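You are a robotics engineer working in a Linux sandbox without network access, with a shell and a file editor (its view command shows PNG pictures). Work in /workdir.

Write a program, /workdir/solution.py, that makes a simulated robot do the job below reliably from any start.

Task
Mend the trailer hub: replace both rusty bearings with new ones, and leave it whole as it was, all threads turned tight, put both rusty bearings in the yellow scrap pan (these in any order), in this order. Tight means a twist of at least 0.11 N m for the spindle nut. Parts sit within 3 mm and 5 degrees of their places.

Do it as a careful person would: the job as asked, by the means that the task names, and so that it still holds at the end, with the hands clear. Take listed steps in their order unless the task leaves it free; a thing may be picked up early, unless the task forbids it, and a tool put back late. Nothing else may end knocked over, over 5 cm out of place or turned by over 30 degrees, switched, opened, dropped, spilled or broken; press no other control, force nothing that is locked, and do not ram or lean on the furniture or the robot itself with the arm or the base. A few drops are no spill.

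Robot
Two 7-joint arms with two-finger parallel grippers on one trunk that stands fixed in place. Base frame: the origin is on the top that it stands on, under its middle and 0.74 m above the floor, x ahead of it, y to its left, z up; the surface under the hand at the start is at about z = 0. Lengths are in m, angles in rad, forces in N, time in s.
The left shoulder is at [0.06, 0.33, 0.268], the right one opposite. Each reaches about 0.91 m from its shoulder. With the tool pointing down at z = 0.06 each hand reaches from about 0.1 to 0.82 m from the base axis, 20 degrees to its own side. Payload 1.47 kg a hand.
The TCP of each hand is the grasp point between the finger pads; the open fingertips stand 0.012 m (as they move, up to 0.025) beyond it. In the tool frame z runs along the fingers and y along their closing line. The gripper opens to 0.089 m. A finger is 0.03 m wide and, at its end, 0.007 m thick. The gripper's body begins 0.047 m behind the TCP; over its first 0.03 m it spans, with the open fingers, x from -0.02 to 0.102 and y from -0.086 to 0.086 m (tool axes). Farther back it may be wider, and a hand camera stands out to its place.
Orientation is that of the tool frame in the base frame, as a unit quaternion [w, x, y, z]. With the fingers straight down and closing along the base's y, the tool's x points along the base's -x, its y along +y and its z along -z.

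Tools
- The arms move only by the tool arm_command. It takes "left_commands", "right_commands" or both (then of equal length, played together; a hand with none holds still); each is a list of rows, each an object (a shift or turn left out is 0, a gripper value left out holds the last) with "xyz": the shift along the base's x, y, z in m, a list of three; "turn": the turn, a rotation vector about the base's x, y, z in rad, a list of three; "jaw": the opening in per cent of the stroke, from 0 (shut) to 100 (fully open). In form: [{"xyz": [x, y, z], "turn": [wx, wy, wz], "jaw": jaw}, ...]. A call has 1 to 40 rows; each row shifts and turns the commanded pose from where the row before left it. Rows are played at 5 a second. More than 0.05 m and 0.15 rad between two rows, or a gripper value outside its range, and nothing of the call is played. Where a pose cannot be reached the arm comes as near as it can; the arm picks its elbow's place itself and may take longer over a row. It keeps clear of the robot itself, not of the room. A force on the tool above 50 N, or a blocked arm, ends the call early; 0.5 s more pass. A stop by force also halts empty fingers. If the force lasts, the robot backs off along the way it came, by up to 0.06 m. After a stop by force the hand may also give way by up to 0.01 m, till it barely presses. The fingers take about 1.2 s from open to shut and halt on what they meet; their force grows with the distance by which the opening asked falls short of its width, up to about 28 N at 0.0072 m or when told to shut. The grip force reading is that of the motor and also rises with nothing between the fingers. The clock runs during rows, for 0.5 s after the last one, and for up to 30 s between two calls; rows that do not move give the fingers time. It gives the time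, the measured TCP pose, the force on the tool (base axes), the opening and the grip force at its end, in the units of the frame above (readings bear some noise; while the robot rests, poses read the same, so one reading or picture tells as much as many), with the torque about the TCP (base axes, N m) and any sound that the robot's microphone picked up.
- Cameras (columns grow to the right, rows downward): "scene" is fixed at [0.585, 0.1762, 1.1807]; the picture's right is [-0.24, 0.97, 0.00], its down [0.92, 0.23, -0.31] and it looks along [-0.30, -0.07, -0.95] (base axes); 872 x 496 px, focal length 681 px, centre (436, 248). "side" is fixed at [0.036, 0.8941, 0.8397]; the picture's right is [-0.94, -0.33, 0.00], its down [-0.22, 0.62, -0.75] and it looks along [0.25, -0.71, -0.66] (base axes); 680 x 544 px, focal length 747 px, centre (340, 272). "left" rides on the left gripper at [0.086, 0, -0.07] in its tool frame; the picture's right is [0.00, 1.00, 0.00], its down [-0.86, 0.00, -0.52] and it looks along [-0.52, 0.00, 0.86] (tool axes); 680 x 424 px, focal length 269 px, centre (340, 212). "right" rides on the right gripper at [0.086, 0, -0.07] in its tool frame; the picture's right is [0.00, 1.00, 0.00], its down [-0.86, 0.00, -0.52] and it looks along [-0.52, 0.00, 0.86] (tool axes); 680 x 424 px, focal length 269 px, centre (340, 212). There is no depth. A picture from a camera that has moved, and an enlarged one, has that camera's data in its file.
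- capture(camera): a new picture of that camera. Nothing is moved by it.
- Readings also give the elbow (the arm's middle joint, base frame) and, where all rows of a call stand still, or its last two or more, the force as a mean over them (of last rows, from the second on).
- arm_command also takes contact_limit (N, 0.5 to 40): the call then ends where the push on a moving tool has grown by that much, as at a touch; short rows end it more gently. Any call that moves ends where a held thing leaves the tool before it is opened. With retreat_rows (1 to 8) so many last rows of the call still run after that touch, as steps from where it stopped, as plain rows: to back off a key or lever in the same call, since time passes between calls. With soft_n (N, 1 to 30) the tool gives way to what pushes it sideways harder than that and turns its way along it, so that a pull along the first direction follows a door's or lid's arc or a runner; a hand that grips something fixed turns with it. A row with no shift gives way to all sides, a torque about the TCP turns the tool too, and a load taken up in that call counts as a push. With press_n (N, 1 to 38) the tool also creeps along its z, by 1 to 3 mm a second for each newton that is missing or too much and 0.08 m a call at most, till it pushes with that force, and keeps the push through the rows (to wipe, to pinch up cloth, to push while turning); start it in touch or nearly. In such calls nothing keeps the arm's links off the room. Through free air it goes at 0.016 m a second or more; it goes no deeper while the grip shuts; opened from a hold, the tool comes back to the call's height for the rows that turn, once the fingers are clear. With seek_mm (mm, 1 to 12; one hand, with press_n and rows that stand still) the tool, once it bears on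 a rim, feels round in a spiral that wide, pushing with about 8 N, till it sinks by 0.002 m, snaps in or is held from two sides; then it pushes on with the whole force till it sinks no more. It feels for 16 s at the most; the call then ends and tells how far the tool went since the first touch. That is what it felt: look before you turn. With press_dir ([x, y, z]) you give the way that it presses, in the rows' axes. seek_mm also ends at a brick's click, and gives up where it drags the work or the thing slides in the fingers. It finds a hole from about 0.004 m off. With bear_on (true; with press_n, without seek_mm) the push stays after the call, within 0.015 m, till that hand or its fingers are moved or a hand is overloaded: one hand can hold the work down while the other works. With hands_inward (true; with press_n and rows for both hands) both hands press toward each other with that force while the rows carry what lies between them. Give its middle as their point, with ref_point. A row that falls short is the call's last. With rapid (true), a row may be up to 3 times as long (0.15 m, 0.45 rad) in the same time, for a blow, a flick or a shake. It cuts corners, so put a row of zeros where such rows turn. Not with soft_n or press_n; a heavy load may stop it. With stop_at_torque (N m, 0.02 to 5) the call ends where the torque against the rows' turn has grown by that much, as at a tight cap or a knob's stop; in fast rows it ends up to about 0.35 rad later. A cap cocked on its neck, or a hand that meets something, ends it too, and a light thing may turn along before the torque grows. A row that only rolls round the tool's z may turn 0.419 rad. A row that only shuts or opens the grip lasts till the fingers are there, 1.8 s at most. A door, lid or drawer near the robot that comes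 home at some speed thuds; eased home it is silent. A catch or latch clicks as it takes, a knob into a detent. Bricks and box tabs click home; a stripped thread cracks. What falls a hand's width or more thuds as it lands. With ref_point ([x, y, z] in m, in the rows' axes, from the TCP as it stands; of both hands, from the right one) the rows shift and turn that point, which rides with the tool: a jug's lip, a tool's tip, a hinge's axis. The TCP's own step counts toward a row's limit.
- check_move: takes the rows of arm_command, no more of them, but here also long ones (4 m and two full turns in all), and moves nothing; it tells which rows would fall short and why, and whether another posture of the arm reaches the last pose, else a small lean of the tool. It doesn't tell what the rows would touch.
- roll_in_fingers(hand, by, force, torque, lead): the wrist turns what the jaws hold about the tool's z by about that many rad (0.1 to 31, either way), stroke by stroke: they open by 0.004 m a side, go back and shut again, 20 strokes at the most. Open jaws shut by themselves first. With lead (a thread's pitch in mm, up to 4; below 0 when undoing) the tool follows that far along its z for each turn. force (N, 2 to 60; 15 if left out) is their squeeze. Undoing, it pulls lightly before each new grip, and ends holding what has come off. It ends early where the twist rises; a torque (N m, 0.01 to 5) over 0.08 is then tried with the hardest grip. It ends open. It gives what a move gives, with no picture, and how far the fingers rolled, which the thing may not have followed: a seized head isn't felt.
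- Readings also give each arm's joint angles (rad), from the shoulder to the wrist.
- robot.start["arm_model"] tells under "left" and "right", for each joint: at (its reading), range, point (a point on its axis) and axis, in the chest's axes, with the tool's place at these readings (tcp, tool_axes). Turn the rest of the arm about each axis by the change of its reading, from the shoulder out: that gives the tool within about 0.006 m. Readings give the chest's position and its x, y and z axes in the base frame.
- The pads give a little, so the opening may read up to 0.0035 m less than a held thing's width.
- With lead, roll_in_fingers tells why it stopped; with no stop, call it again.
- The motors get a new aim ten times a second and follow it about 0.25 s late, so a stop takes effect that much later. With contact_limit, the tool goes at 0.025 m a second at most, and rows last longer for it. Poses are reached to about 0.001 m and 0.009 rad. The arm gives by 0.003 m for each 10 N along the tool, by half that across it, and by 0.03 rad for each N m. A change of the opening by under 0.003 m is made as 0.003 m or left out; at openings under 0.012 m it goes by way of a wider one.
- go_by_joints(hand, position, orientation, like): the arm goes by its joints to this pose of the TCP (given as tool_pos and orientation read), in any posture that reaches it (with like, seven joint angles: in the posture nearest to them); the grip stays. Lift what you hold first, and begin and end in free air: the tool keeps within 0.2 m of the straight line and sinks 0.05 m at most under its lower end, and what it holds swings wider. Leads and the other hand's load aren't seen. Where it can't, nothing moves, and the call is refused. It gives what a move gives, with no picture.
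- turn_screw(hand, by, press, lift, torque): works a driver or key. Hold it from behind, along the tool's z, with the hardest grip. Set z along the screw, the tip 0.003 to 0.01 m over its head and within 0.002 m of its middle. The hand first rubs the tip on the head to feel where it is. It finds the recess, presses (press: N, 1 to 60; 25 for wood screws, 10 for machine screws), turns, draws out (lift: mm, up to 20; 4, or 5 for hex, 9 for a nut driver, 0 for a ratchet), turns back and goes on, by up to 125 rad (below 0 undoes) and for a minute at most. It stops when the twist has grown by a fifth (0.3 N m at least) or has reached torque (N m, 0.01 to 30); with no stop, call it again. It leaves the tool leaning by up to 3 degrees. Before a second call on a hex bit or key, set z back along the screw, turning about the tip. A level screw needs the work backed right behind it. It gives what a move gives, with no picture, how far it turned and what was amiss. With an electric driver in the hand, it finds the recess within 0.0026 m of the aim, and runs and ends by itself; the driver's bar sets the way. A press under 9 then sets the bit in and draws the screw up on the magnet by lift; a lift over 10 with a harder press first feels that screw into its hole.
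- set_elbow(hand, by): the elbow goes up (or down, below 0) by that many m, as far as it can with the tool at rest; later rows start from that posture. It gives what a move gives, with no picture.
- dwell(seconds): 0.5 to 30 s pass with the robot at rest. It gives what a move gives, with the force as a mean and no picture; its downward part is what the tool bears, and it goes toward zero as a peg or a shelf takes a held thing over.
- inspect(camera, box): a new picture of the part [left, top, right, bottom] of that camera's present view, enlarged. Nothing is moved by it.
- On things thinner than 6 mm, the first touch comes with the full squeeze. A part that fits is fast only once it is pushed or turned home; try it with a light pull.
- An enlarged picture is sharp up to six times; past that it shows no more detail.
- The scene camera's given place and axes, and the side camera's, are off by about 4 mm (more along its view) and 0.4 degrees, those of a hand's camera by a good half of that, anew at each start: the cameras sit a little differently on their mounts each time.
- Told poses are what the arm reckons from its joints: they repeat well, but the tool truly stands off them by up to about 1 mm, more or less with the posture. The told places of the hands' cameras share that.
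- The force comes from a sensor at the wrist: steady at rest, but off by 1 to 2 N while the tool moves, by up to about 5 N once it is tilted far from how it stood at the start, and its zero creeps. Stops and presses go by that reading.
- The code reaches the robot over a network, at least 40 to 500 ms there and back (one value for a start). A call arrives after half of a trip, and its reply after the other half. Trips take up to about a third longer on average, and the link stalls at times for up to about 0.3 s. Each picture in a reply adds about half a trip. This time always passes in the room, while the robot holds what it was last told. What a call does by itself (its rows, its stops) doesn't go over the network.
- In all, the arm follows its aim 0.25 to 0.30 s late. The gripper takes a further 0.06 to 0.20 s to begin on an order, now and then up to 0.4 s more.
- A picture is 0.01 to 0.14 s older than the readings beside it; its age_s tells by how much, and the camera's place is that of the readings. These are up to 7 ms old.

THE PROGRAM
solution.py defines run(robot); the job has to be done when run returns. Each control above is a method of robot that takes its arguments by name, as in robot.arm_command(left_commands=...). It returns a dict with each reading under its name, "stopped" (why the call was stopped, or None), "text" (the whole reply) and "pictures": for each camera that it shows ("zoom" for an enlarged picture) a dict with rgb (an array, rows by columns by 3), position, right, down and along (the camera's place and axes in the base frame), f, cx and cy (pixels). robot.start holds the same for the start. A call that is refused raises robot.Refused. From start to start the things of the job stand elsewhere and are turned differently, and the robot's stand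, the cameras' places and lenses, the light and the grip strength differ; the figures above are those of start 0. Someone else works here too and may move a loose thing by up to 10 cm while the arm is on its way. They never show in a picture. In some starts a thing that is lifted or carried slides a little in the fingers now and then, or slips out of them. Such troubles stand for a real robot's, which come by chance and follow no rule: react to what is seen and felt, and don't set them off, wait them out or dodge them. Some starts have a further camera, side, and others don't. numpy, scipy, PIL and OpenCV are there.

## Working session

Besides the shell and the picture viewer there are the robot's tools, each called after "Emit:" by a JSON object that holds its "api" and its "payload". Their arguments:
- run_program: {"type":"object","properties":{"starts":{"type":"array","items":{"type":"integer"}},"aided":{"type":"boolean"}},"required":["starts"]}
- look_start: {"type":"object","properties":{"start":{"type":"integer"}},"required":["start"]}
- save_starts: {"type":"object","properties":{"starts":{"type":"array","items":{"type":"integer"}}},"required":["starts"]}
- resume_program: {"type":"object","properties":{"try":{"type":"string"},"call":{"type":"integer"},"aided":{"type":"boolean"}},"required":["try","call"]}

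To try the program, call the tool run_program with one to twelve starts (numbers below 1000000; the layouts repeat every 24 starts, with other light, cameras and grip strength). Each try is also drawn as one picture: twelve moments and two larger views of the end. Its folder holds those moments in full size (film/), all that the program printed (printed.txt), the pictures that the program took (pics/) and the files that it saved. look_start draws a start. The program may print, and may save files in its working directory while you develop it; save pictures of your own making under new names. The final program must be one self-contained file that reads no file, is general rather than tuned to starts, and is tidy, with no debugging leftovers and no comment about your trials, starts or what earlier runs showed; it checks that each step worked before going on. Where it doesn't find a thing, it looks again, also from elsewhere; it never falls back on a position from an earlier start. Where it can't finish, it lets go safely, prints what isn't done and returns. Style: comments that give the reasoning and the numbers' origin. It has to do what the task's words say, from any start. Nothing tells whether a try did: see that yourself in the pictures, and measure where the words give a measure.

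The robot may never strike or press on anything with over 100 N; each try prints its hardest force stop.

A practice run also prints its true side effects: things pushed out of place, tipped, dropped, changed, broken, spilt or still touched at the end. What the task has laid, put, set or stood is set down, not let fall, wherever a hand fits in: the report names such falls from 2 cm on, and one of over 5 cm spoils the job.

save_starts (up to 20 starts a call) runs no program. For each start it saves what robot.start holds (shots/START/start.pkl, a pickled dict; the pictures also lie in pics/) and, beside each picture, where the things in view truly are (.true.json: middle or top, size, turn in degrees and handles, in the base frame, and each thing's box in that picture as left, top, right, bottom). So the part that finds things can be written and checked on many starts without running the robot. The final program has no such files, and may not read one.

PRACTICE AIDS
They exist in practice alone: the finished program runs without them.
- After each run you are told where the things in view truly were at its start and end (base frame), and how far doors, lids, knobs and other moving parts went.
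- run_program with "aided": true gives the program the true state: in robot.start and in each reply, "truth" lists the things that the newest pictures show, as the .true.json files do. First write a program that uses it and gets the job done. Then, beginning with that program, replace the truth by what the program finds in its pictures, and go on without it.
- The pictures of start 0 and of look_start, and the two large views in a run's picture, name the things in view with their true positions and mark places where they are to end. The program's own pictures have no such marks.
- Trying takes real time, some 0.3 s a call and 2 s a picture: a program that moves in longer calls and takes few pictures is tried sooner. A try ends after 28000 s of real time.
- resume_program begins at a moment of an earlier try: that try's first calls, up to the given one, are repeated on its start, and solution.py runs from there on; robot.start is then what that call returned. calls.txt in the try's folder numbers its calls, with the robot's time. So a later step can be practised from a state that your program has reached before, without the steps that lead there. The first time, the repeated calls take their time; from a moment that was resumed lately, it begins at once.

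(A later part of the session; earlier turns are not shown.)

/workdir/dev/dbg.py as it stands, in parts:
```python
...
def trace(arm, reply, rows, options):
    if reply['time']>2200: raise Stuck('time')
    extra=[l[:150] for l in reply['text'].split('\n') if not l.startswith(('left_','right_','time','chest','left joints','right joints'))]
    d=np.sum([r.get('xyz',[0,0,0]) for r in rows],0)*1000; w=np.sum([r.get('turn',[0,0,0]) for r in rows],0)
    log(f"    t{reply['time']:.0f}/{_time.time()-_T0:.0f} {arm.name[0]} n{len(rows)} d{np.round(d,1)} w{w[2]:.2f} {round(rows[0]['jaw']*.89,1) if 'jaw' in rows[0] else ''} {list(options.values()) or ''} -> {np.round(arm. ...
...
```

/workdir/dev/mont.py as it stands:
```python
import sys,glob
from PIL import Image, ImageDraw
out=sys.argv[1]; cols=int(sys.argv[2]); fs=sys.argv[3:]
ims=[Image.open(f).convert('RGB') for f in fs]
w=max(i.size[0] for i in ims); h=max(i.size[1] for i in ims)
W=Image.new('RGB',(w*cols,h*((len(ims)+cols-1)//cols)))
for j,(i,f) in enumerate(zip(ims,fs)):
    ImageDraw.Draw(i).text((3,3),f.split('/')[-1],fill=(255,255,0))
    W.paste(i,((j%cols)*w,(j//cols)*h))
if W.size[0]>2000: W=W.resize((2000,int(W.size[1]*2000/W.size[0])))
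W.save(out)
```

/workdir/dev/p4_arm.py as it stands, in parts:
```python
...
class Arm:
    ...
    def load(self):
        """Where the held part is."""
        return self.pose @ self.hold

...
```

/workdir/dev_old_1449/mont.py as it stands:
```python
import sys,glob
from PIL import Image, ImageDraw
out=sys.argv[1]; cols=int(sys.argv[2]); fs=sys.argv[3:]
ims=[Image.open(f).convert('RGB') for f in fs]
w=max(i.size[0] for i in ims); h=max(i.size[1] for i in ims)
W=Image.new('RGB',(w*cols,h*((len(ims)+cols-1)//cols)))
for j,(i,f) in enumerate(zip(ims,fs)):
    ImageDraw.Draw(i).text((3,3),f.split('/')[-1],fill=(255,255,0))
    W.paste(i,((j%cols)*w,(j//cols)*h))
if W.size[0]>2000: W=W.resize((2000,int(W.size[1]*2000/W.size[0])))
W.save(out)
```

```bash
cd /workdir && cat > dev/tr.sh <<'E'
#!/bin/bash
# tr.sh run  -> summary lines of trace
grep -v "^    t" runs/$1/trace.txt | sed 's/  */ /g; s/np.float64//g; s/\[ /[/g; s/\(\.[0-9]\)[0-9][0-9]\([] ]\)/\1\2/g' | cut -c1-${2:-170}
E
chmod +x dev/tr.sh; tail -1 runs/026_start25/trace.txt | cut -c1-60; grep "^    t" runs/026_start25/trace.txt | tail -1 | cut -c1-40; dev/tr.sh 026_start25 | grep -v "CHOSE\|TRUTH hub board\|TRUTH yellow" | head -230
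```

```text
      TRUTH dust cap (0.241, 0.251, 0.147) -35.0 0
    t1374/1929 l n3 d[0 0 0] w0.00   -> 
STEP finding the hub, the board and the pan
FIXTURE PLATE [0.2 0.25 -0. ] -0.012
FIXTURE BOARD [0.2 -0.0 -0. ] 0.002
FIXTURE PAN [0.5 -0.27 0. ] 0.001
FIXTURE LEAFLET [0.5 0.2 -0. ] 0.156
CALIBRATED right [279. -2.6 -0.0] -0.0 [-0.1 -1.84 -5.4 -2.0 1.7 0.4] 0.8470472097396851
CALIBRATED left [240.2 251.2 -0.0] 0.0 [-0.2 1.8 -5.8 1.0 -2.3 -1.2] 0.6043554544448853
 TRUTH new blue bearing (0.254, -0.175, 0.024) 45.0 0
 TRUTH new blue bearing (0.246, -0.062, 0.026) 108.0 0
 TRUTH hub body (0.24, 0.25, 0.1) -90.0 0
 TRUTH dust cap (0.24, 0.25, 0.144) -90.0 0
 TRUTH axle stand (0.24, 0.25, 0.085) -90.0 0
 TRUTH hub leaflet (0.532, 0.238, 0.133) -82.0 0
STEP finding the new inner bearing
 SIGHTING new inner bearing False [247.1 -163.8 24.0] 0.01 0.66
EXAMINED new inner bearing [247.1 -163.8 24.0] [254.6 -173.3 24.4] tilt 0.0 score 0.74 rust 0.0
STEP finding the new outer bearing
 SIGHTING new outer bearing False [247.1 -163.7 24.0] 0.01 0.66
 SIGHTING new outer bearing False [245.4 -162.0 30.4] 0.03 0.65
 SIGHTING new outer bearing False [239.0 -51.6 25.97 ] 0.01 0.64
EXAMINED new outer bearing [239.0 -51.6 25.97 ] [245.0 -62.4 26.7] tilt 0.0 score 0.77 rust 0.0
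STEP taking the dust cap off
STAND [240.6 251.5] 0.6 [('spindle nut', (151.0), -0.01, 0.0), ('dust cap', (144.0), -0.01, 0.67)]
PULL 2.8 0.1
PULL 6.3 1.0
PULL 9.5 1.0
PULL 14.7 1.0
PULL 17.4 1.0
PULL 0.7 8.6
CONFIRM dust cap [279.8 78.4 42.2] [0.73 1.2 0.2] 0.76
 TRUTH hub body (0.241, 0.25, 0.1) -90.0 0
 TRUTH thrust washer (0.24, 0.25, 0.14) -89.0 0
 TRUTH spindle nut (0.24, 0.25, 0.151) -90.0 0
 TRUTH dust cap (0.279, 0.077, 0.042) -90.0 0
 TRUTH rusty bearing (0.241, 0.25, 0.128) -89.0 0
STEP taking the spindle nut off
STAND [241.0 251.5] 0.45 [('washer', (140.0), -0.01, 0.89), ('spindle nut', (151.5), -0.01, 0.82)]
TURNED 1.04 151.8 False [0.3 3.7 3.2] [-0.02 -0.1 -0.03]
 TRUTH spindle nut (0.24, 0.25, 0.151) -30.0 0
TURNED 3.15 152.8 False [-1.7 0.9 0.6] [0.04 -0.05 0. ]
 TRUTH spindle nut (0.24, 0.25, 0.152) 141.0 0
TURNED 3.15 153.8 False [-1.3 1.4 0.4] [0. -0.05 0. ]
 TRUTH spindle nut (0.24, 0.25, 0.153) -36.0 0
TURNED 3.14 154.8 False [-0.4 1.4 0.4] [-0.01 -0.07 -0.01]
 TRUTH spindle nut (0.24, 0.25, 0.154) 141.0 0
TURNED 3.16 155.8 False [-1.2 1.3 0.3] [0. -0.07 -0.01]
 TRUTH spindle nut (0.24, 0.25, 0.155) -37.0 0
TURNED 3.15 156.8 False [-1.1 0.2 -0.1] [0.13 -0.04 -0.01]
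 TRUTH spindle nut (0.24, 0.25, 0.156) 142.0 0
TURNED 3.14 157.8 False [-0.1 0.2 0.4] [0.05 -0.01 0. ]
 TRUTH spindle nut (0.24, 0.25, 0.157) -36.0 0
TURNED 3.13 158.8 False [-0.5 0.6 -0.2] [0.04 -0.09 -0.02]
 TRUTH spindle nut (0.24, 0.25, 0.158) 141.0 0
TURNED 3.13 159.8 False [0.2 -0.4 0.2] [0.09 -0.06 0. ]
 TRUTH spindle nut (0.241, 0.25, 0.159) -35.0 0
CONFIRM spindle nut [337.8 19.7 24.6] [-0.8 2.3 0.1] 0.81
 TRUTH thrust washer (0.241, 0.25, 0.14) -89.0 0
 TRUTH spindle nut (0.337, 0.018, 0.025) -120.0 0
STEP taking the washer off
STAND [241.5 251.6] 0.44 [('rusty outer bearing', (128.0), -0.01, 0.77), ('washer', (140.0), -0.01, 0.8)]
CONFIRM washer [318.8 -60.88 19.9] [0.2 1.3 -0.0] 0.84
 TRUTH thrust washer (0.318, -0.063, 0.02) -88.0 0
 TRUTH dust cap (0.274, 0.134, 0.042) -95.0 4
STEP taking the rusty outer bearing off
STAND [241.7 251.7] 0.49 [('hub body', (100.0), -0.01, 0.66), ('rusty outer bearing', (128.0), -0.01, 0.82)]
CONFIRM rusty outer bearing [218.3 19.7 26.1] [-0.4 1.9 0.1] 0.9
 TRUTH brass spacer (0.241, 0.25, 0.102) -89.0 0
 TRUTH hub body (0.241, 0.251, 0.1) -90.0 0
 TRUTH rusty bearing (0.218, 0.018, 0.026) -87.0 0
STEP taking the hub body off
STAND [241.3 252.1] 0.58 [('spacer', (102.0), -0.01, 0.78), ('hub body', (100.0), -0.01, 0.65)]
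CONFIRM hub body [219.58 -281.1 41.88 ] [0.2 0.5 -0.12 ] 0.57
 TRUTH hub body (0.219, -0.283, 0.042) -119.0 0
STEP taking the spacer off
STAND [240.7 251.8] 0.51 [('rusty inner bearing', (76.0), -0.01, 0.78), ('spacer', (102.0), -0.01, 0.84)]
CONFIRM spacer [360.3 218.7 31.7] [0.5 1.2 -0.2] 0.9
 TRUTH brass spacer (0.36, 0.217, 0.032) -89.0 0
 TRUTH rusty bearing (0.241, 0.251, 0.076) -90.0 0
 TRUTH axle stand (0.241, 0.25, 0.085) -90.0 0
STEP taking the rusty inner bearing off
STAND [240.8 251.9] 0.49 [('rusty inner bearing', (76.0), -0.01, 0.7)]
CONFIRM rusty inner bearing [340.0 -181.6 23.6] [0.8 0.9 -0.3] 0.92
 TRUTH rusty bearing (0.339, -0.185, 0.024) -60.0 0
STEP fitting the new inner bearing
STAND [240.7 251.8] 0.34 []
CONFIRM new inner bearing [254.7 -172.0 23.8] [0.09 1.3 -0.6] 0.94
HOLD new inner bearing [-0.3 -0.4 -0.0] 0.84 tilts [0.67, 0.74, 0.75, 0.78, 0.78, 0.76] at [241.1 251.0 178.0]
 TRUTH new blue bearing (0.24, 0.249, 0.179) 15.0 0
SANK new inner bearing True -0.4
STAND [241.0 251.8] 0.52 [('new inner bearing', (76.0), 1.05, 0.72)]
 TRUTH new blue bearing (0.241, 0.251, 0.076) 15.0 0
STEP fitting the spacer
STAND [240.78 252.0] 0.51 [('new inner bearing', (76.0), 1.05, 0.74)]
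CONFIRM spacer [360.3 219.1 31.7] [0.0 0.3 -0.0] 0.88
HOLD spacer [0.2 -1.3 -0.1] 0.81 tilts [0.32, 0.51, 0.5, 0.53, 0.49, 0.29] at [240.6 253.5 187.3]
 TRUTH brass spacer (0.24, 0.252, 0.188) -90.0 0
SANK spacer True -0.3
STAND [240.8 251.9] 0.53 [('new inner bearing', (76.0), 1.05, 0.79), ('spacer', (102.0), -0.02, 0.82)]
 TRUTH brass spacer (0.241, 0.251, 0.102) -90.0 0
STEP fitting the hub body
STAND [241.0 252.0] 0.52 [('new inner bearing', (76.0), 1.05, 0.72), ('spacer', (102.0), -0.02, 0.75)]
CONFIRM hub body [219.7 -281.2 41.7] [0.1 -0.1 -0.1] 0.59
HOLD hub body [1.2 -1.8 -0.16 ] 0.57 tilts [0.23, 0.33, 0.41, 0.41, 0.33, 0.16] at [243.65 251.7 196.4]
 TRUTH hub body (0.243, 0.25, 0.197) -29.0 0
SANK hub body True 0.0
STAND [241.2 250.9] 0.54 [('spacer', (102.0), -0.02, 0.68), ('hub body', (100.0), 1.06, 0.74)]
 TRUTH new blue bearing (0.241, 0.25, 0.076) 15.0 0
 TRUTH brass spacer (0.24, 0.25, 0.102) -90.0 0
 TRUTH hub body (0.241, 0.25, 0.1) -29.0 0
STEP fitting the new outer bearing
STAND [241.4 251.0] 0.54 [('spacer', (102.0), -0.02, 0.71), ('hub body', (100.0), 1.06, 0.73)]
CONFIRM new outer bearing [246.7 -60.2 26.2] [1.6 2.2 -0.5] 0.88
HOLD new outer bearing [0.3 -1.2 -0.1] 0.79 tilts [0.28, 0.39, 0.48, 0.57, 0.47, 0.36] at [241.9 252.4 178.9]
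 TRUTH new blue bearing (0.242, 0.251, 0.179) 137.0 0
SANK new outer bearing True 0.1
STAND [241.0 251.3] 0.5 [('hub body', (100.0), 1.06, 0.7), ('new outer bearing', (128.0), -1.57, 0.58)]
 TRUTH new blue bearing (0.24, 0.25, 0.128) 136.0 0
STEP fitting the washer
STAND [241.0 251.2] 0.51 [('hub body', (100.0), 1.06, 0.74), ('new outer bearing', (128.0), -1.57, 0.81)]
CONFIRM washer [318.5 -60.9 20.0] [-0.3 -0.0 0.1] 0.85
HOLD washer [-0.6 -0.8 0.4] 0.74 tilts [0.15, 0.37, 0.65, 0.64, 0.48, 0.28] at [241.3 252.4 172.3]
 TRUTH thrust washer (0.242, 0.251, 0.173) -58.0 0
SANK washer True -0.6
STAND [241.2 251.2] 0.5 [('new outer bearing', (128.0), -1.57, 0.84), ('washer', (140.0), 0.51, 0.67)]
 TRUTH new blue bearing (0.241, 0.25, 0.128) 136.0 0
 TRUTH thrust washer (0.241, 0.25, 0.14) -57.0 0
STEP fitting the spindle nut
STAND [241.3 251.1] 0.5 [('new outer bearing', (128.0), -1.57, 0.86), ('washer', (140.0), 0.51, 0.72)]
CONFIRM spindle nut [337.7 19.3 24.62 ] [-0.0 -0.3 -0.0] 0.8
HOLD spindle nut [-0.4 -1.5 -0.0] 0.8 tilts [0.31, 0.43, 0.6, 0.53, 0.41, 0.28] at [242.8 253.1 176.8]
 TRUTH spindle nut (0.242, 0.251, 0.177) -135.0 1
SANK spindle nut True 8.2
TURNED -2.09 159.3 False [-6.6 -6. 2. ] [-0.04 -0.08 0.03]
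 TRUTH spindle nut (0.241, 0.25, 0.158) 104.0 0
TURNED -2.1 158.7 False [0.5 -0.5 0.1] [0.05 -0.03 -0.01]
 TRUTH spindle nut (0.241, 0.25, 0.158) -15.0 0
TURNED -3.14 157.7 False [0. 0.2 0.3] [-0.06 -0.06 -0.02]
 TRUTH spindle nut (0.241, 0.25, 0.157) 173.0 0
TURNED -3.15 156.7 False [-0.4 0. 0.2] [-0.05 -0.11 -0.01]
 TRUTH spindle nut (0.241, 0.251, 0.156) -8.0 0
 TRUTH axle stand (0.241, 0.251, 0.085) -90.0 0
TURNED -3.14 155.7 False [-1.8 -3.6 0.6] [-0.05 -0.02 0.02]
 TRUTH spindle nut (0.241, 0.251, 0.155) -176.0 0
TURNED -3.15 154.7 False [0.3 -3.8 0.6] [-0.13 -0.04 0.02]
 TRUTH spindle nut (0.241, 0.251, 0.154) 3.0 0
TURNED -3.15 153.7 False [1.4 -0.7 -2.7] [-0.03 -0.07 -0.02]
 TRUTH spindle nut (0.241, 0.251, 0.153) -178.0 0
TURNED -3.14 152.7 False [1.6 -0.8 -2.1] [-0.01 -0.03 -0.01]
 TRUTH spindle nut (0.241, 0.251, 0.152) 2.0 0
TURNED -2.12 152.0 True [0.1 -0.5 0.4] [0.04 -0.07 -0.03]
 TRUTH spindle nut (0.241, 0.251, 0.151) -125.0 0
TIGHTEN -0.01 [-0.2 0. 0. ] 2.427
TIGHTEN 0.01 [-0.4 -0.2 -0.2] 2.385
TIGHTEN 0.04 [-0.1 0.3 0.1] 2.342
TIGHTEN 0.03 [-0.3 0. 0.1] 2.304
TIGHTEN 0.38 [-0.5 -0.5 0. ] 2.279
STAND [241.6 252.1] 0.57 [('washer', (140.0), 0.51, 0.71), ('spindle nut', (151.0), -0.8, 0.72)]
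 TRUTH new blue bearing (0.241, 0.251, 0.128) 135.0 0
 TRUTH thrust washer (0.241, 0.251, 0.14) -57.0 0
 TRUTH spindle nut (0.241, 0.251, 0.151) -136.0 0
STEP fitting the dust cap
STAND [241.6 251.9] 0.53 [('washer', (140.0), 0.51, 0.75), ('spindle nut', (151.0), -0.8, 0.77)]
CONFIRM dust cap [286.6 84.2 42.2] [6.8 5.8 0.0] 0.04
TROUBLE the dust cap is not where it was
STAND [241.7 251.9] 0.56 [('washer', (140.0), 0.51, 0.69), ('spindle nut', (151.0), -0.8, 0.71)]
 SIGHTING dust cap False [267.9 143.7 40.0] 0.04 0.67
EXAMINED dust cap [267.9 143.7 40.0] [274.32 135.7 41.83 ] tilt 0.0 score 0.69 rust 0.8
CONFIRM dust cap [274.4 135.9 42.1] [0.1 0.2 0.3] 0.83
CONFIRM dust cap [299.96 78.5 42.15 ] [0.79 1.3 0.15 ] 0.78
CONFIRM dust cap [300.0 78.5 42.3] [0.0 -0.0 0.1] 0.8
HOLD dust cap [0.0 -1.6 0.3] 0.68 tilts [0.29, 0.38, 0.42, 0.42, 0.37, 0.19] at [242.1 253.3 201.7]
 TRUTH dust cap (0.242, 0.252, 0.202) -65.0 0
SANK dust cap False 3.0
TROUBLE the dust cap does not go down to its seat
 TRUTH dust cap (0.242, 0.25, 0.147) -65.0 0
CONFIRM dust cap [299.9 77.6 42.4] [0.7 -0.4 0.4] 0.83
STAND [241.74 252.0] 0.56 [('washer', (140.0), 0.51, 0.7), ('spindle nut', (151.5), -0.8, 0.71)]
CONFIRM dust cap [299.8 77.4 42.4] [-0.0 -0.2 0.0] 0.79
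HOLD dust cap [0.2 -1.4 0.3] 0.65 tilts [0.26, 0.39, 0.41, 0.41, 0.37, 0.19] at [242.2 253.1 202.0]
 TRUTH dust cap (0.242, 0.252, 0.202) -35.0 0
SANK dust cap False 2.6
TROUBLE the dust cap does not go down to its seat
 TRUTH dust cap (0.241, 0.251, 0.147) -35.0 0
```

```bash
cd /workdir && for r in 25 26 27 28; do echo == $r; dev/tr.sh 026_start$r 130 | grep "CALIBRATED left\|HOLD" | sed 's/tilts.*//'; dev/tr.sh 026_start$r | grep STAND | cut -c6-21 | tr -d '\n' | cut -c1-420; echo; grep PULL runs/026_start$r/trace.txt | tr '\n' ' '; echo; grep -A1 " w0.00 0.0 " runs/026_start$r/trace.txt | grep " n3 " | head -9 | sed 's/.*-> //; s/j7.*//; s/  */ /g' ; done
```

```text
== 25
CALIBRATED left [240.2 251.2 -0.0] 0.0 [-0.2 1.8 -5.8 1.0 -2.3 -1.2] 0.6043554544448853
HOLD new inner bearing [-0.3 -0.4 -0.0] 0.84 
HOLD spacer [0.2 -1.3 -0.1] 0.81 
HOLD hub body [1.2 -1.8 -0.16 ] 0.57 
HOLD new outer bearing [0.3 -1.2 -0.1] 0.79 
HOLD washer [-0.6 -0.8 0.4] 0.74 
HOLD spindle nut [-0.4 -1.5 -0.0] 0.8 
HOLD dust cap [0.0 -1.6 0.3] 0.68 
HOLD dust cap [0.2 -1.4 0.3] 0.65 
 [240.6 251.5] 0 [241.0 251.5] 0 [241.5 251.6] 0 [241.7 251.7] 0 [241.3 252.1] 0 [240.7 251.8] 0 [240.8 251.9] 0 [240.7 251.8] 0 [241.0 251.8] 0 [240.78 252.0]  [240.8 251.9] 0 [241.0 252.0] 0 [241.2 250.9] 0 [241.4 251.0] 0 [241.0 251.3] 0 [241.0 251.2] 0 [241.2 251.2] 0 [241.3 251.1] 0 [241.6 252.1] 0 [241.6 251.9] 0 [241.7 251.9] 0 [241.74 252.0] 

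PULL 2.8 0.1 PULL 6.3 1.0 PULL 9.5 1.0 PULL 14.7 1.0 PULL 17.4 1.0 PULL 0.7 8.6 
[240.7 250.8 155.1] hd2.61 F[-0.7 -0.1 0.4] T0.0 w58.5 
[240.8 250.4 171. ] hd3.13 F[-1.8 -2.8 0. ] T0.07 w30.0 
[241.2 251.6 178.7] hd-2.08 F[-0.6 -0.1 0.2] T-0.02 w32.5 
[241.1 251.5 179.1] hd-2.10 F[-0.5 0. 0.3] T0.0 w30.0 
[241. 250.8 163.2] hd2.60 F[-2.2 -2.4 0.2] T0.01 w36.0 
[241.9 250.4 154.3] hd2.60 F[-3. -5.9 -0.3] T0.02 w40.8 
[241.8 251.7 119.1] hd3.13 F[-0.3 -0.4 0. ] T-0.01 w58.7 
[240.1 251.2 123.7] hd2.61 F[-2.5 -3.2 0.2] T0.0 w32.0 
[243.5 260.5 97.3] hd1.30 F[ 0.5 0.6 -0.6] T0.0 w39.5 
== 26
CALIBRATED left [238.8 249.6 -0.0] -0.0 [1.9 1.6 -4.1 -0.3 6.3 3.1] 0.5100271701812744
HOLD new inner bearing [-0.0 0.8 0.7] 0.75 
HOLD spacer [0.3 1.4 -0.3] 0.72 
 [239.0 249.2] 0 [238.4 249.0] 0 [237.8 248.8] 0 [238.0 248.9] 0 [238.0 248.7] 0 [237.9 249.0] 0 [238.5 249.06 ] [238.3 249.1] 0 [238.5 248.7] 0 [238.4 248.97 ] [238.6 249.0] 0 [238.3 248.8] 0 [238.7 248.9] 0 [238.4 249.0] 0

PULL 2.8 -0.1 PULL 5.4 0.2 PULL 7.9 0.6 PULL 11.4 0.6 PULL 0.1 6.5 
[239.5 249. 156.3] hd2.63 F[-0.3 1.2 2.1] T-0.01 w58.4 
[238.6 250. 171.5] hd3.09 F[0.7 5.6 0.1] T0.21 w30.7 
[238.6 248.8 178.1] hd-2.20 F[ 0. -0.2 -0.2] T0.02 w30.1 
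[238.9 249.1 179.1] hd-2.19 F[0.9 0.1 2.4] T0.0 w30.1 
[238.4 249.5 163.5] hd2.62 F[1.3 2.4 0. ] T0.0 w36.0 
[238.4 250. 154.2] hd2.63 F[0.8 3.8 0.5] T0.0 w40.8 
[238.8 248.7 119.2] hd-3.13 F[ 0.1 -0.1 0. ] T0.0 w58.9 
[237.9 250. 123.2] hd2.63 F[1.7 2.5 0. ] T0.0 w32.0 
[240.9 257.9 96.7] hd1.32 F[0.3 0.4 0.3] T0.02 w39.7 
== 27
CALIBRATED left [240.7 348.9 0.0] -0.0 [-0.3 -0.8 1.2 2.3 2.7 1.7] 0.7217610478401184
HOLD new inner bearing [-0.65 0.3 -0.6] 0.86 
HOLD spacer [-0.0 1.0 0.54 ] 0.83 
HOLD hub body [-0.6 1.3 0.1] 0.6 
HOLD new outer bearing [-0.5 1.1 0.0] 0.81 
HOLD washer [-0.8 1.0 0.0] 0.75 
HOLD spindle nut [-0.0 1.2 0.1] 0.78 
 [240.6 348.8] 0 [241.0 348.6] 0 [241.1 347.74 ] [241.2 347.8] 0 [241.3 347.6] 0 [240.9 347.8] 0 [240.8 347.98 ] [240.4 348.5] 0 [240.1 348.8] 0 [240.1 349.0] 0 [240.57 349.01] [240.3 348.9] 0 [240.57 348.4]  [240.8 348.7] 0 [240.7 348.5] 0 [240.5 348.7] 0 [240.9 348.7] 0 [240.7 348.7] 0 [240.8 348.9] 0 [241.3 348.0] 0 [240.9 348.1] 0

PULL 2.9 0.0 PULL 5.4 0.1 PULL 9.2 0.9 PULL 0.1 5.2 
[240.5 349.4 155.4] hd-3.13 F[-0.4 0. 0.4] T0.0 w58.8 
[241.3 349.5 171. ] hd-3.13 F[-0.5 2.8 0.4] T-0.06 w29.9 
[241.1 348.4 178.9] hd-1.00 F[-2.1 0.2 2.7] T0.0 w34.3 
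[240.3 349.3 179.3] hd-0.99 F[-0.7 0.2 0.2] T0.0 w34.0 
[241.5 348.2 179.9] hd-1.01 F[-1.1 -0.8 0.4] T-0.01 w33.7 
[241.6 348.1 163.7] hd-3.13 F[-0.3 2.1 0.5] T0.0 w36.0 
[240.5 348.6 153.1] hd-3.13 F[-0.3 -0.1 0.1] T0.01 w40.8 
[241.6 347.7 119. ] hd-3.13 F[0.3 0. 0.4] T-0.01 w58.8 
[240.3 348.5 124.4] hd-3.13 F[0.1 2.1 0.9] T-0.02 w32.0 
== 28
CALIBRATED left [239.5 249.72 -0.0] 0.0 [-1.0 2.6 -4.46 -1.5 0.5 0.7] 0.6167557835578918
HOLD new inner bearing [-1.28 -0.8 0.26 ] 0.78 
HOLD spacer [-1.1 0.5 0.9] 0.75 
 [239.5 249.6] 0 [239.8 249.4] 0 [239.1 249.5] 0 [238.9 249.3] 0 [239.05 249.3]  [238.57 249.4]  [237.9 249.8] 0 [238.1 249.8] 0 [238.1 249.7] 0 [238.1 249.3] 0 [238.4 249.2] 0 [238.36 249.4]  [238.57 249.2]  [238.5 249.3] 0 [238.7 249.1] 0

PULL 2.7 0.0 PULL 5.0 0.3 PULL 9.2 1.1 PULL 13.9 1.1 PULL 15.9 1.1 PULL 0.1 8.4 
[239.6 249.6 155.2] hd2.62 F[-0.8 0.6 0.4] T-0.02 w58.5 
[240.2 250. 171.5] hd3.14 F[-0.8 2.8 1. ] T-0.02 w29.9 
[239.7 249.2 178.7] hd-2.10 F[-1.3 -0.1 0.5] T0.04 w29.9 
[238.8 250. 179.4] hd-3.12 F[-1.9 5.2 1.2] T0.01 w29.9 
[239.7 250. 179.3] hd-2.06 F[-2. 1. 0.4] T0.01 w29.9 
[239.3 249.4 162.8] hd2.61 F[-0.2 3.1 1. ] T0.01 w36.0 
[239.3 249.6 153.5] hd2.62 F[1.5 3.3 0.5] T0.0 w40.8 
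[239. 249.4 119.2] hd-3.14 F[-1.5 1.5 1. ] T0.01 w58.8 
[238.1 249.7 122.8] hd2.61 F[0.1 4.7 0.6] T0.02 w32.0 
```

```bash
cd /workdir && for r in 26 27 28; do echo == $r; grep -B4 -m1 "TROUBLE.*fell short" runs/026_start$r/trace.txt | sed 's/  */ /g' | cut -c1-420; done; echo; grep -B12 -m1 "TROUBLE.*sticks" runs/026_start28/trace.txt | sed 's/  */ /g' | cut -c1-220;  grep "TURNED\|TRUTH spindle nut" runs/026_start28/trace.txt | head -24 | sed 's/  */ /g' | paste - - | cut -c1-150
```

```text
== 26
 check left [ 0.218 -0.276 0.057] 2.11 0.78 left hand would fall short: row 29 (row 29: the arm would meet the other arm; short by 0.004 m and 0.0 rad; another posture of the arm reaches the last pose)
 check left [ 0.224 -0.287 0.051] 2.11 0.0 left hand would fall short: row 26, 27, 28, 29, 30 (row 26: joint 6, 7 at its end (1 is at the shoulder); short by 0.021 m and 0.017 rad; another posture of the arm reaches the last pose)
 check left [ 0.218 -0.277 0.054] 2.11 0.0 left hand would fall short: row 26, 27, 28, 29, 30 (row 26: joint 6, 7 at its end (1 is at the shoulder); short by 0.012 m and 0.017 rad; another posture of the arm reaches the last pose)
 t700/916 l n28 d[181. 351. 200.2] w0.42 -> [393.9 548.2 378.2] hd3.07 F[-0.1 -0.2 -0.3] T0.0 w47.2 j7 2.18 el0.52 ['left hand out of reach, approached as far as the arm can: row 22 (row 22: joint 1, 6 at its end (1 is at the shoulder); short by 0.009 m and 0.0 rad)']
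TROUBLE the left hand fell short of its place
== 27
 t866/1107 r n1 d[0 0 0] w0.00 56.0 -> [ 330.9 -106.2 44.3] hd-2.63 F[-0.3 0.9 -1. ] T-0.1 w55.9 j7 2.74 el0.56 
 t868/1109 r n8 d[ 0. 0. 38.1] w0.00 [8] -> [ 330.9 -106.3 82.8] hd-2.63 F[-0.4 0.9 -1.1] T-0.1 w55.9 j7 2.21 el0.56 
CONFIRM new outer bearing [ 338.503 -101.26 24.216] [0.659 1.128 0.216] 0.95
 t871/1112 r n35 d[ 89.1 -493.7 317.2] w-0.48 -> [ 342.9 -171.7 135.1] hd-2.69 F[-0.6 1. -0.9] T-0.1 w55.9 j7 0.83 el0.52 ["right hand out of reach, approached as far as the arm can: row 7 (row 7: the arm would meet the robot's body; short by 0.02 m and 0.035 rad)"]
TROUBLE the right hand fell short of its place
== 28
 check left [ 0.224 -0.198 0.053] 1.05 0.4 left hand would fall short: row 17, 18, 19, 20, 21, 22, 23, 24, 25, 26 (row 17: joint 1 at its end (1 is at the shoulder); short by 0.019 m and 0.07 rad; another posture of the arm reaches the last pose)
 check left [ 0.216 -0.2 0.051] -0.52 0.0 left hand would fall short: row 15, 16, 17, 18, 19, 20, 21, 22, 23, 24, 25, 26, 27, 28, 29 (row 15: joint 1, 7 at its end (1 is at the shoulder); short by 0.018 m and 0.122 rad; another posture of the arm reaches the last pose)
 check left [ 0.223 -0.199 0.05 ] -2.09 0.4 left hand would fall short: row 17, 18, 19, 20, 21, 22, 23, 24, 25, 26 (row 17: joint 1 at its end (1 is at the shoulder); short by 0.021 m and 0.07 rad; another posture of the arm reaches the last pose)
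 t905/1192 l n28 d[181.9 350.9 200.4] w0.43 -> [369. 500. 350.5] hd3.03 F[-0.6 0.6 0. ] T0.02 w47.3 j7 -3.06 el0.50 ['left hand out of reach, approached as far as the arm can: row 19 (row 19: joint 6, 7 at its end (1 is at the shoulder); short by 0.012 m and 0.0 rad)']
TROUBLE the left hand fell short of its place

 t426/556 l n3 d[0 0 0] w0.00 -> [239.6 249.4 178.7] hd-2.11 F[-1.1 1.8 0.2] T0.02 w29.9 j7 1.25 el0.45 
 t428/560 l n4 d[-0. 0.2 0. ] w0.00 -> [239.6 249.4 178.7] hd-2.11 F[-4.2 -0.8 0.7] T0.02 w29.9 j7 1.25 el0.45 
 t429/564 l n4 d[-0.5 -0.2 0. ] w0.00 -> [239.6 249.4 178.7] hd-2.11 F[-1.1 0.9 0.3] T0.02 w29.9 j7 1.25 el0.45 
 t431/567 l n3 d[ 0. 0. 11.7] w0.00 [10] -> [239.5 249.4 178.7] hd-2.11 F[-0.9 1.1 0.2] T0.02 w29.9 j7 1.25 el0.45 ["stopped in row 3 (left hand): the force on the tool changed by as much as was asked; the commanded pose
 t432/571 l n3 d[0 0 0] w0.00 -> [239.5 249.4 178.7] hd-2.11 F[-1. 1.2 0.3] T0.02 w29.9 j7 1.25 el0.45 
 t433/574 l n3 d[ 0. 0. 11.7] w0.00 [10] -> [239.5 249.5 178.7] hd-2.11 F[-1. 1.1 0.2] T0.02 w29.9 j7 1.25 el0.45 ["stopped in row 3 (left hand): the force on the tool changed by as much as was asked; the commanded pose 
 t434/577 l n3 d[0 0 0] w0.00 -> [239.5 249.5 178.7] hd-2.11 F[-1. 0.9 0.3] T0.02 w29.9 j7 1.25 el0.45 
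 t436/580 l n3 d[ 0. 0. 11.7] w0.00 [10] -> [239.4 249.5 178.7] hd-2.11 F[-1. 0.9 0.1] T0.02 w29.9 j7 1.25 el0.45 ["stopped in row 3 (left hand): the force on the tool changed by as much as was asked; the commanded pose 
 t437/584 l n3 d[0 0 0] w0.00 -> [239.4 249.5 178.7] hd-2.11 F[-0.8 0.9 0.2] T0.02 w29.9 j7 1.25 el0.45 
 t438/587 l n3 d[ 0. 0. 11.7] w0.00 [10] -> [239.2 249.7 178.6] hd-2.11 F[-2.8 1.9 0.9] T0.01 w29.9 j7 1.25 el0.45 ["stopped in row 3 (left hand): the force on the tool changed by as much as was asked; the commanded pose
 t440/591 l n3 d[0 0 0] w0.00 -> [239.3 249.7 178.6] hd-2.11 F[-3.1 1.9 0.6] T0.02 w29.9 j7 1.25 el0.45 
 t441/595 l n4 d[-0.3 0.2 0. ] w0.00 -> [239.3 249.7 178.6] hd-2.11 F[-1.4 1.1 0.4] T0.02 w29.9 j7 1.25 el0.45 
TROUBLE the spindle nut sticks on the spindle
 TRUTH spindle nut (0.24, 0.25, 0.151) -90.0 0	TURNED 1.05 151.8 False [-0.2 0. 0.1] [-0.05 -0.18 0.04]
 TRUTH spindle nut (0.24, 0.25, 0.151) -30.0 0	TURNED 3.14 152.8 False [0.1 0.3 0.2] [-0.1 -0.12 0.02]
 TRUTH spindle nut (0.24, 0.25, 0.152) 143.0 0	TURNED 3.14 153.8 False [ 0. 0.2 -0.2] [-0.07 -0.14 0.03]
 TRUTH spindle nut (0.24, 0.25, 0.153) -51.0 0	TURNED 3.14 154.8 False [2.8 3. 0.1] [-0.05 -0.31 -0.02]
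 TRUTH spindle nut (0.24, 0.25, 0.154) 131.0 0	TURNED 3.14 155.8 True [0.5 0. 0.1] [-0.11 -0.15 0.02]
 TRUTH spindle nut (0.24, 0.25, 0.155) -30.0 0	TURNED 3.13 156.8 False [-0.2 0.5 -0.2] [-0.12 -0.2 0.03]
 TRUTH spindle nut (0.24, 0.25, 0.156) 150.0 0	TURNED 3.15 157.8 False [ 0.7 1.6 -0.3] [-0.08 -0.15 -0.01]
 TRUTH spindle nut (0.24, 0.25, 0.157) -40.0 0	TURNED 3.14 158.8 False [ 0.2 0.5 -0.2] [-0.12 -0.17 0.01]
 TRUTH spindle nut (0.24, 0.25, 0.158) 142.0 0	 TRUTH spindle nut (0.239, 0.25, 0.158) 150.0 0
TURNED 3.15 160.0 False [-0.2 0.2 -0.1] [-0.19 -0.2 0. ]	 TRUTH spindle nut (0.239, 0.25, 0.159) -33.0 0
 TRUTH spindle nut (0.342, 0.017, 0.025) -118.0 0	
```

```bash
cd /workdir && python3 - <<'E'
import pickle,numpy as np
np.set_printoptions(precision=3,suppress=True,linewidth=200)
d=pickle.load(open('shots/1/start.pkl','rb'))
for a in ('left','right'):
    m=d['arm_model'][a]; print(a,{k:np.array(v).round(3).tolist() for k,v in m.items()})
E
grep "^    t" runs/026_start26/trace.txt | grep " l " | awk '{print}' | sed 's/.* t\([0-9]*\)\/.*-> \(\[[^]]*\]\) \(hd[-0-9.]*\).* j7 \([-0-9.]*\) el\([0-9.]*\).*/\1 \2 \3 \4 \5/; s/  */ /g' | awk '{k=$NF" "$(NF-1); if(k!=p) print; p=k}' | tail -42 | tr '\n' ';'; echo; grep -h "  check" runs/026_start26/trace.txt | head -5 | cut -c1-250
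```

```text
531 [359.3 219.2 67.7] hd2.63 -0.19 0.57;535 [359.6 219.1 53.2] hd2.63 -0.18 0.56;540 [358.6 218.9 52. ] hd2.63 -0.18 0.57;543 [359.5 219. 96.1] hd2.63 -0.19 0.56;547 [237.4 248.8 199.3] hd2.71 -0.10 0.45;553 [240.9 257.5 133.8] hd1.32 -1.75 0.43;555 [240.4 257.7 119.2] hd1.32 -1.79 0.43;558 [240.3 257.7 96.8] hd1.32 -1.84 0.45;567 [240.5 257.7 192.4] hd1.32 -1.66 0.40;575 [ 339.2 -191.4 59.9] hd1.84 -2.26 0.50;579 [ 340. -192. 45.] hd1.84 -2.30 0.49;580 [ 339.4 -191.9 44.9] hd1.84 -2.31 0.49;585 [ 339.5 -190.7 45. ] hd1.84 -2.30 0.49;588 [ 339.6 -191.3 81.3] hd1.84 -2.18 0.51;596 [238.8 248.2 200. ] hd2.72 0.04 0.46;602 [206.6 -83. 84.4] hd1.83 -0.01 0.54;605 [204. -83.2 68.6] hd1.83 -0.01 0.53;607 [203.7 -83.7 45.9] hd1.83 -0.04 0.52;608 [203.8 -83.8 46.2] hd1.83 -0.03 0.52;610 [204. -83.7 46.2] hd1.83 -0.04 0.52;618 [240.2 258.2 199.6] hd1.31 0.50 0.56;620 [241.9 258.3 188.9] hd1.31 0.46 0.56;630 [241.5 258.1 108.8] hd1.31 0.10 0.54;632 [241.7 258.1 96.3] hd1.31 0.03 0.53;640 [241.7 258.2 134. ] hd1.31 0.21 0.55;644 [238.2 249.1 199.4] hd2.72 2.84 0.55;647 [238.1 248.7 200.5] hd2.72 2.78 0.55;651 [358.7 216.8 94.9] hd2.88 2.56 0.52;654 [359.2 217.4 80.1] hd2.89 2.52 0.51;655 [359. 217.3 80.1] hd2.88 2.51 0.52;657 [358.8 217.2 52.5] hd2.89 2.43 0.51;666 [238.5 248.8 208. ] hd2.62 2.27 0.52;668 [239.2 250.9 196.2] hd2.63 2.26 0.52;679 [238.9 249.8 122.7] hd2.63 2.24 0.53;687 [239.3 249.6 165. ] hd2.63 2.24 0.52;689 [238. 249.3 199.4] hd2.71 2.31 0.51;692 [239. 249. 199.8] hd2.72 2.32 0.51;700 [393.9 548.2 378.2] hd3.07 2.18 0.52;706 [237.2 249.2 200.3] hd2.72 2.07 0.47;713 [392.5 548.5 378.6] hd3.08 2.19 0.52;719 [237.9 248.6 201. ] hd2.72 2.05 0.47;728 [ 218.6 -276. 131.2] hd2.12 2.27 0.42;
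   check left [ 0.221 -0.282  0.061] 2.11 0.0 left hand would fall short: row 26, 27, 28, 29, 30 (row 26: joint 6, 7 at its end (1 is at the shoulder); short by 0.019 m and 0.017 rad; another posture of the arm reaches the last pose)
   check left [ 0.221 -0.282  0.061] 0.54 0.0 left hand would fall short: row 26, 27, 28, 29, 30 (row 26: joint 6 at its end (1 is at the shoulder); short by 0.014 m and 0.052 rad; no clear posture reaches the last pose from here; it does with the to
   check left [ 0.221 -0.282  0.061] -2.6 0.0 left hand would fall short: row 13, 14, 15, 16, 17, 18, 19, 20, 21, 22, 23, 24, 25, 26, 27, 28, 29, 30 (row 13: the arm would meet the robot's body; short by 0.011 m and 0.017 rad; another posture of the 
   check left [ 0.219 -0.279  0.05 ] 2.11 0.4 left hand would fall short: row 28, 29, 30 (row 28: the arm would meet the other arm; short by 0.015 m and 0.017 rad; another posture of the arm reaches the last pose)
   check left [ 0.219 -0.278  0.053] 2.11 0.4 left hand would fall short: row 28, 29, 30 (row 28: the arm would meet the other arm; short by 0.015 m and 0.017 rad; another posture of the arm reaches the last pose)Traceback (most recent call last):
  File "<stdin>", line 5, in <module>
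numpy._core._exceptions._UFuncOutputCastingError: Cannot cast ufunc 'multiply' output from dtype('float64') to dtype('bool') with casting rule 'same_kind'
```

```bash
cd /workdir && sed -n '/STEP fitting the spindle nut/,/TROUBLE/p' runs/026_start27/trace.txt | grep "TURNED\|TRUTH spindle\|TIGHTEN\|SANK\|w0.00 0.0 \|w0.00 31.5" | sed 's/  */ /g; s/t[0-9]*\/[0-9]* l n1 d\[0 0 0\] w0.00//; s/j7.*//' | cut -c1-110 | head -64 | paste - - | head -34; ls runs/026_start25/pics | head -30 | tr '\n' ' '
```

```text
  0.0 -> [342.5 98.9 44.3] hd2.91 F[-0.1 0.2 0.5] T-0.01 w29.9 	 TRUTH spindle nut (0.24, 0.348, 0.178) -28.0 0
SANK spindle nut True 8.0	  0.0 -> [240.2 348.9 179.5] hd-2.06 F[-1.9 1.1 0.8] T0.0 w29.9 
TURNED -2.1 159.3 False [-0.6 5.6 -0.2] [0.18 0.02 0.01]	 TRUTH spindle nut (0.24, 0.349, 0.158) -148.0 0
  0.0 -> [240.7 349.2 178.8] hd-2.06 F[-2. 1.5 0.5] T-0.01 w29.9 	TURNED -2.08 158.7 False [-0.2 0.4 0.4] [-0.05 0.01 -0.03]
 TRUTH spindle nut (0.24, 0.349, 0.158) 92.0 0	  0.0 -> [240.1 348.5 178.4] hd-2.05 F[-3.7 0.3 1.3] T0.0 w29.9 
TURNED -2.1 158.0 False [-0.2 6.9 0.3] [0.15 0.01 0.01]	 TRUTH spindle nut (0.24, 0.349, 0.157) -28.0 0
  31.5 -> [240.2 348.8 177.3] hd-1.01 F[0.6 0.2 0.1] T-0.01 w31.6 	TURNED -3.13 157.0 False [0. 0.3 0. ] [-0.02 0.02 -0.01]
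 TRUTH spindle nut (0.24, 0.349, 0.156) 160.0 0	  31.5 -> [240.8 349. 176.6] hd-1.01 F[ 1.5 0.7 -0.1] T0.0 w32.0 
TURNED -3.13 156.0 False [-0.1 3.3 -2.9] [0.02 0.02 0.01]	 TRUTH spindle nut (0.24, 0.349, 0.155) -28.0 0
  31.5 -> [240.6 349.3 176.5] hd-0.99 F[0.3 0.3 0.1] T-0.01 w31.6 	TURNED -3.13 155.0 False [0.1 0.9 0.2] [-0.03 0.05 0. ]
 TRUTH spindle nut (0.24, 0.349, 0.154) 161.0 0	  31.5 -> [241. 349. 174.4] hd-0.98 F[ 1.3 0.4 -0.3] T-0.01 w32.0 
TURNED -3.14 154.0 False [-0.1 3.2 0.4] [0.04 0.05 0.01]	 TRUTH spindle nut (0.24, 0.349, 0.153) -10.0 0
  31.5 -> [241.2 348.8 173.5] hd-0.98 F[1. 0.4 0.3] T0.01 w33.7 	TURNED -3.15 153.0 False [ 1.1 0.4 -3.2] [-0.05 0.07 0.02]
 TRUTH spindle nut (0.24, 0.349, 0.152) 165.0 0	  31.5 -> [240.9 349.2 172.8] hd-0.99 F[0.1 0.5 0.4] T0.02 w32.8 
TURNED -1.21 152.6 True [-0.2 1.1 0.4] [-0.02 0.05 0. ]	 TRUTH spindle nut (0.24, 0.349, 0.152) 101.0 0
  0.0 -> [240.6 349.4 172.2] hd-3.09 F[0. 1.5 0.3] T-0.01 w29.9 	TIGHTEN 0.02 [-0.4 0. 0.2] -3.126
TIGHTEN 0.03 [ 0. 0.1 -0.1] 3.12	TIGHTEN 0.03 [ 0.3 -0.2 0. ] 3.078
TIGHTEN 0.03 [-0.6 0.5 0.2] 3.04	TIGHTEN 0.03 [-0.2 -0.1 -0.3] 3.0
TIGHTEN 0.04 [-0.3 0.2 0.2] 2.959	TIGHTEN 0.04 [-0.3 0.2 0.1] 2.919
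TIGHTEN 0.03 [-0.3 -0.4 0.2] 2.879	TIGHTEN 0.04 [-0.1 0. 0.2] 2.836
TIGHTEN 0.02 [-0.1 0.3 0.2] 2.798	TIGHTEN 0.02 [-0.1 0.5 -0.1] 2.761
TIGHTEN 0.04 [-0.2 0.3 0.2] 2.719	TIGHTEN 0.03 [ 0.3 -0.3 0.2] 2.677
TIGHTEN 0.03 [-0.1 0.4 -0.1] 2.639	TIGHTEN 0.04 [-0.4 0.1 0. ] 2.597
TIGHTEN 0.04 [-0.2 0. -0.1] 2.555	TIGHTEN 0.03 [0.1 0.1 0.2] 2.513
TIGHTEN 0.03 [0.3 0.3 0.1] 2.475	TIGHTEN 0.04 [0.3 0.6 0. ] 2.437
TIGHTEN 0.04 [ 0.5 0.4 -3.3] 2.399	TIGHTEN 0.04 [ 0.6 0.4 -3.4] 2.356
TIGHTEN 0.04 [ 0.4 0.3 -3.5] 2.316	TIGHTEN 0.03 [-0.1 0.6 -3.8] 2.274
TIGHTEN 0.04 [ 0.1 0. -3.1] 2.235	TIGHTEN 0.03 [ 0.1 0.7 -3. ] 2.197
TIGHTEN 0.04 [ 0.1 0.5 -3.6] 2.156	TIGHTEN 0.04 [ 0.2 0.6 -3.5] 2.115
TIGHTEN 0.03 [ 0.5 0.4 -3.7] 2.077	TIGHTEN 0.03 [ 0.3 0.9 -3.4] 2.036
TIGHTEN 0.05 [-0.4 0.6 -3.6] 1.994	
000_left.json 000_left.png 000_right.json 000_right.png 000_scene.json 000_scene.png 000_side.json 000_side.png 001_left.json 001_left.png 002_right.json 002_right.png 009_left.json 009_left.png 014_right.json 014_right.png 017_zoom.json 017_zoom.png 019_zoom.json 019_zoom.png 022_zoom.json 022_zoom.png 027_zoom.json 027_zoom.png 029_zoom.json 029_zoom.png 032_zoom.json 032_zoom.png 033_scene.json 033_scene.png 
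```

```bash
cd /workdir && python3 - <<'E'
import pickle,numpy as np
np.set_printoptions(precision=3,suppress=True,linewidth=200)
d=pickle.load(open('shots/0/start.pkl','rb'))
for a in ('right','left'):
    m=d['arm_model'][a]
    for k,v in m.items(): print(a,k,v)
E
python3 dev/mont.py pics/z.png 2 runs/026_start25/pics/009_left.png runs/026_start25/pics/027_zoom.png runs/026_start27/pics/014_right.png runs/026_start27/pics/019_zoom.png
```

```text
right at [0.71855, -0.0007, 0.06842, 1.5591, -0.0014, 1.58528, -2.34572]
right range [[-3.05433, 3.05433], [-2.02458, 2.05949], [-3.05433, 3.05433], [-0.05236, 3.15905], [-3.05433, 3.05433], [-1.65806, 3.10669], [-3.05433, 3.05433]]
right point [[0.06, -0.33, 0.0], [0.06, -0.33, 0.0], [0.0599, -0.3301, 0.293], [0.0969, -0.2929, 0.2931], [0.3381, -0.0511, 0.3748], [0.3381, -0.0511, 0.3748], [0.3917, 0.0025, 0.2776]]
right axis [[0.0, 0.0, 1.0], [-0.6582, 0.7528, 0.0], [-0.0005, -0.0004, 1.0], [-0.7082, 0.706, 0.0], [0.706, 0.7081, 0.0123], [-0.7082, 0.7061, -0.0014], [-0.0006, -0.0025, -1.0]]
right slides [False, False, False, False, False, False, False]
right tcp [0.3916, 0.0021, 0.1278]
right tool_axes [[-1.0, 0.009, 0.0006], [0.009, 1.0, -0.0025], [-0.0006, -0.0025, -1.0]]
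left at [-0.59481, -0.29182, 0.03526, 1.95128, 0.0103, 1.48213, 2.57977]
left range [[-3.05433, 3.05433], [-2.02458, 2.05949], [-3.05433, 3.05433], [-0.05236, 3.15905], [-3.05433, 3.05433], [-1.65806, 3.10669], [-3.05433, 3.05433]]
left point [[0.06, 0.33, 0.0], [0.06, 0.33, 0.0], [-0.0098, 0.2828, 0.2807], [0.0329, 0.3094, 0.2957], [0.3278, 0.4941, 0.3425], [0.3278, 0.4941, 0.3425], [0.3921, 0.5346, 0.2455]]
left axis [[0.0, 0.0, -1.0], [-0.5603, 0.8283, 0.0], [0.2382, 0.1612, -0.9577], [-0.532, 0.8467, 0.0101], [-0.8429, -0.5306, 0.0888], [-0.5328, 0.8463, -0.0001], [0.0002, 0.0003, 1.0]]
left slides [False, False, False, False, False, False, False]
left tcp [0.3921, 0.5346, 0.0957]
left tool_axes [[-1.0, 0.0, 0.0002], [0.0, 1.0, -0.0003], [-0.0002, -0.0003, -1.0]]
```

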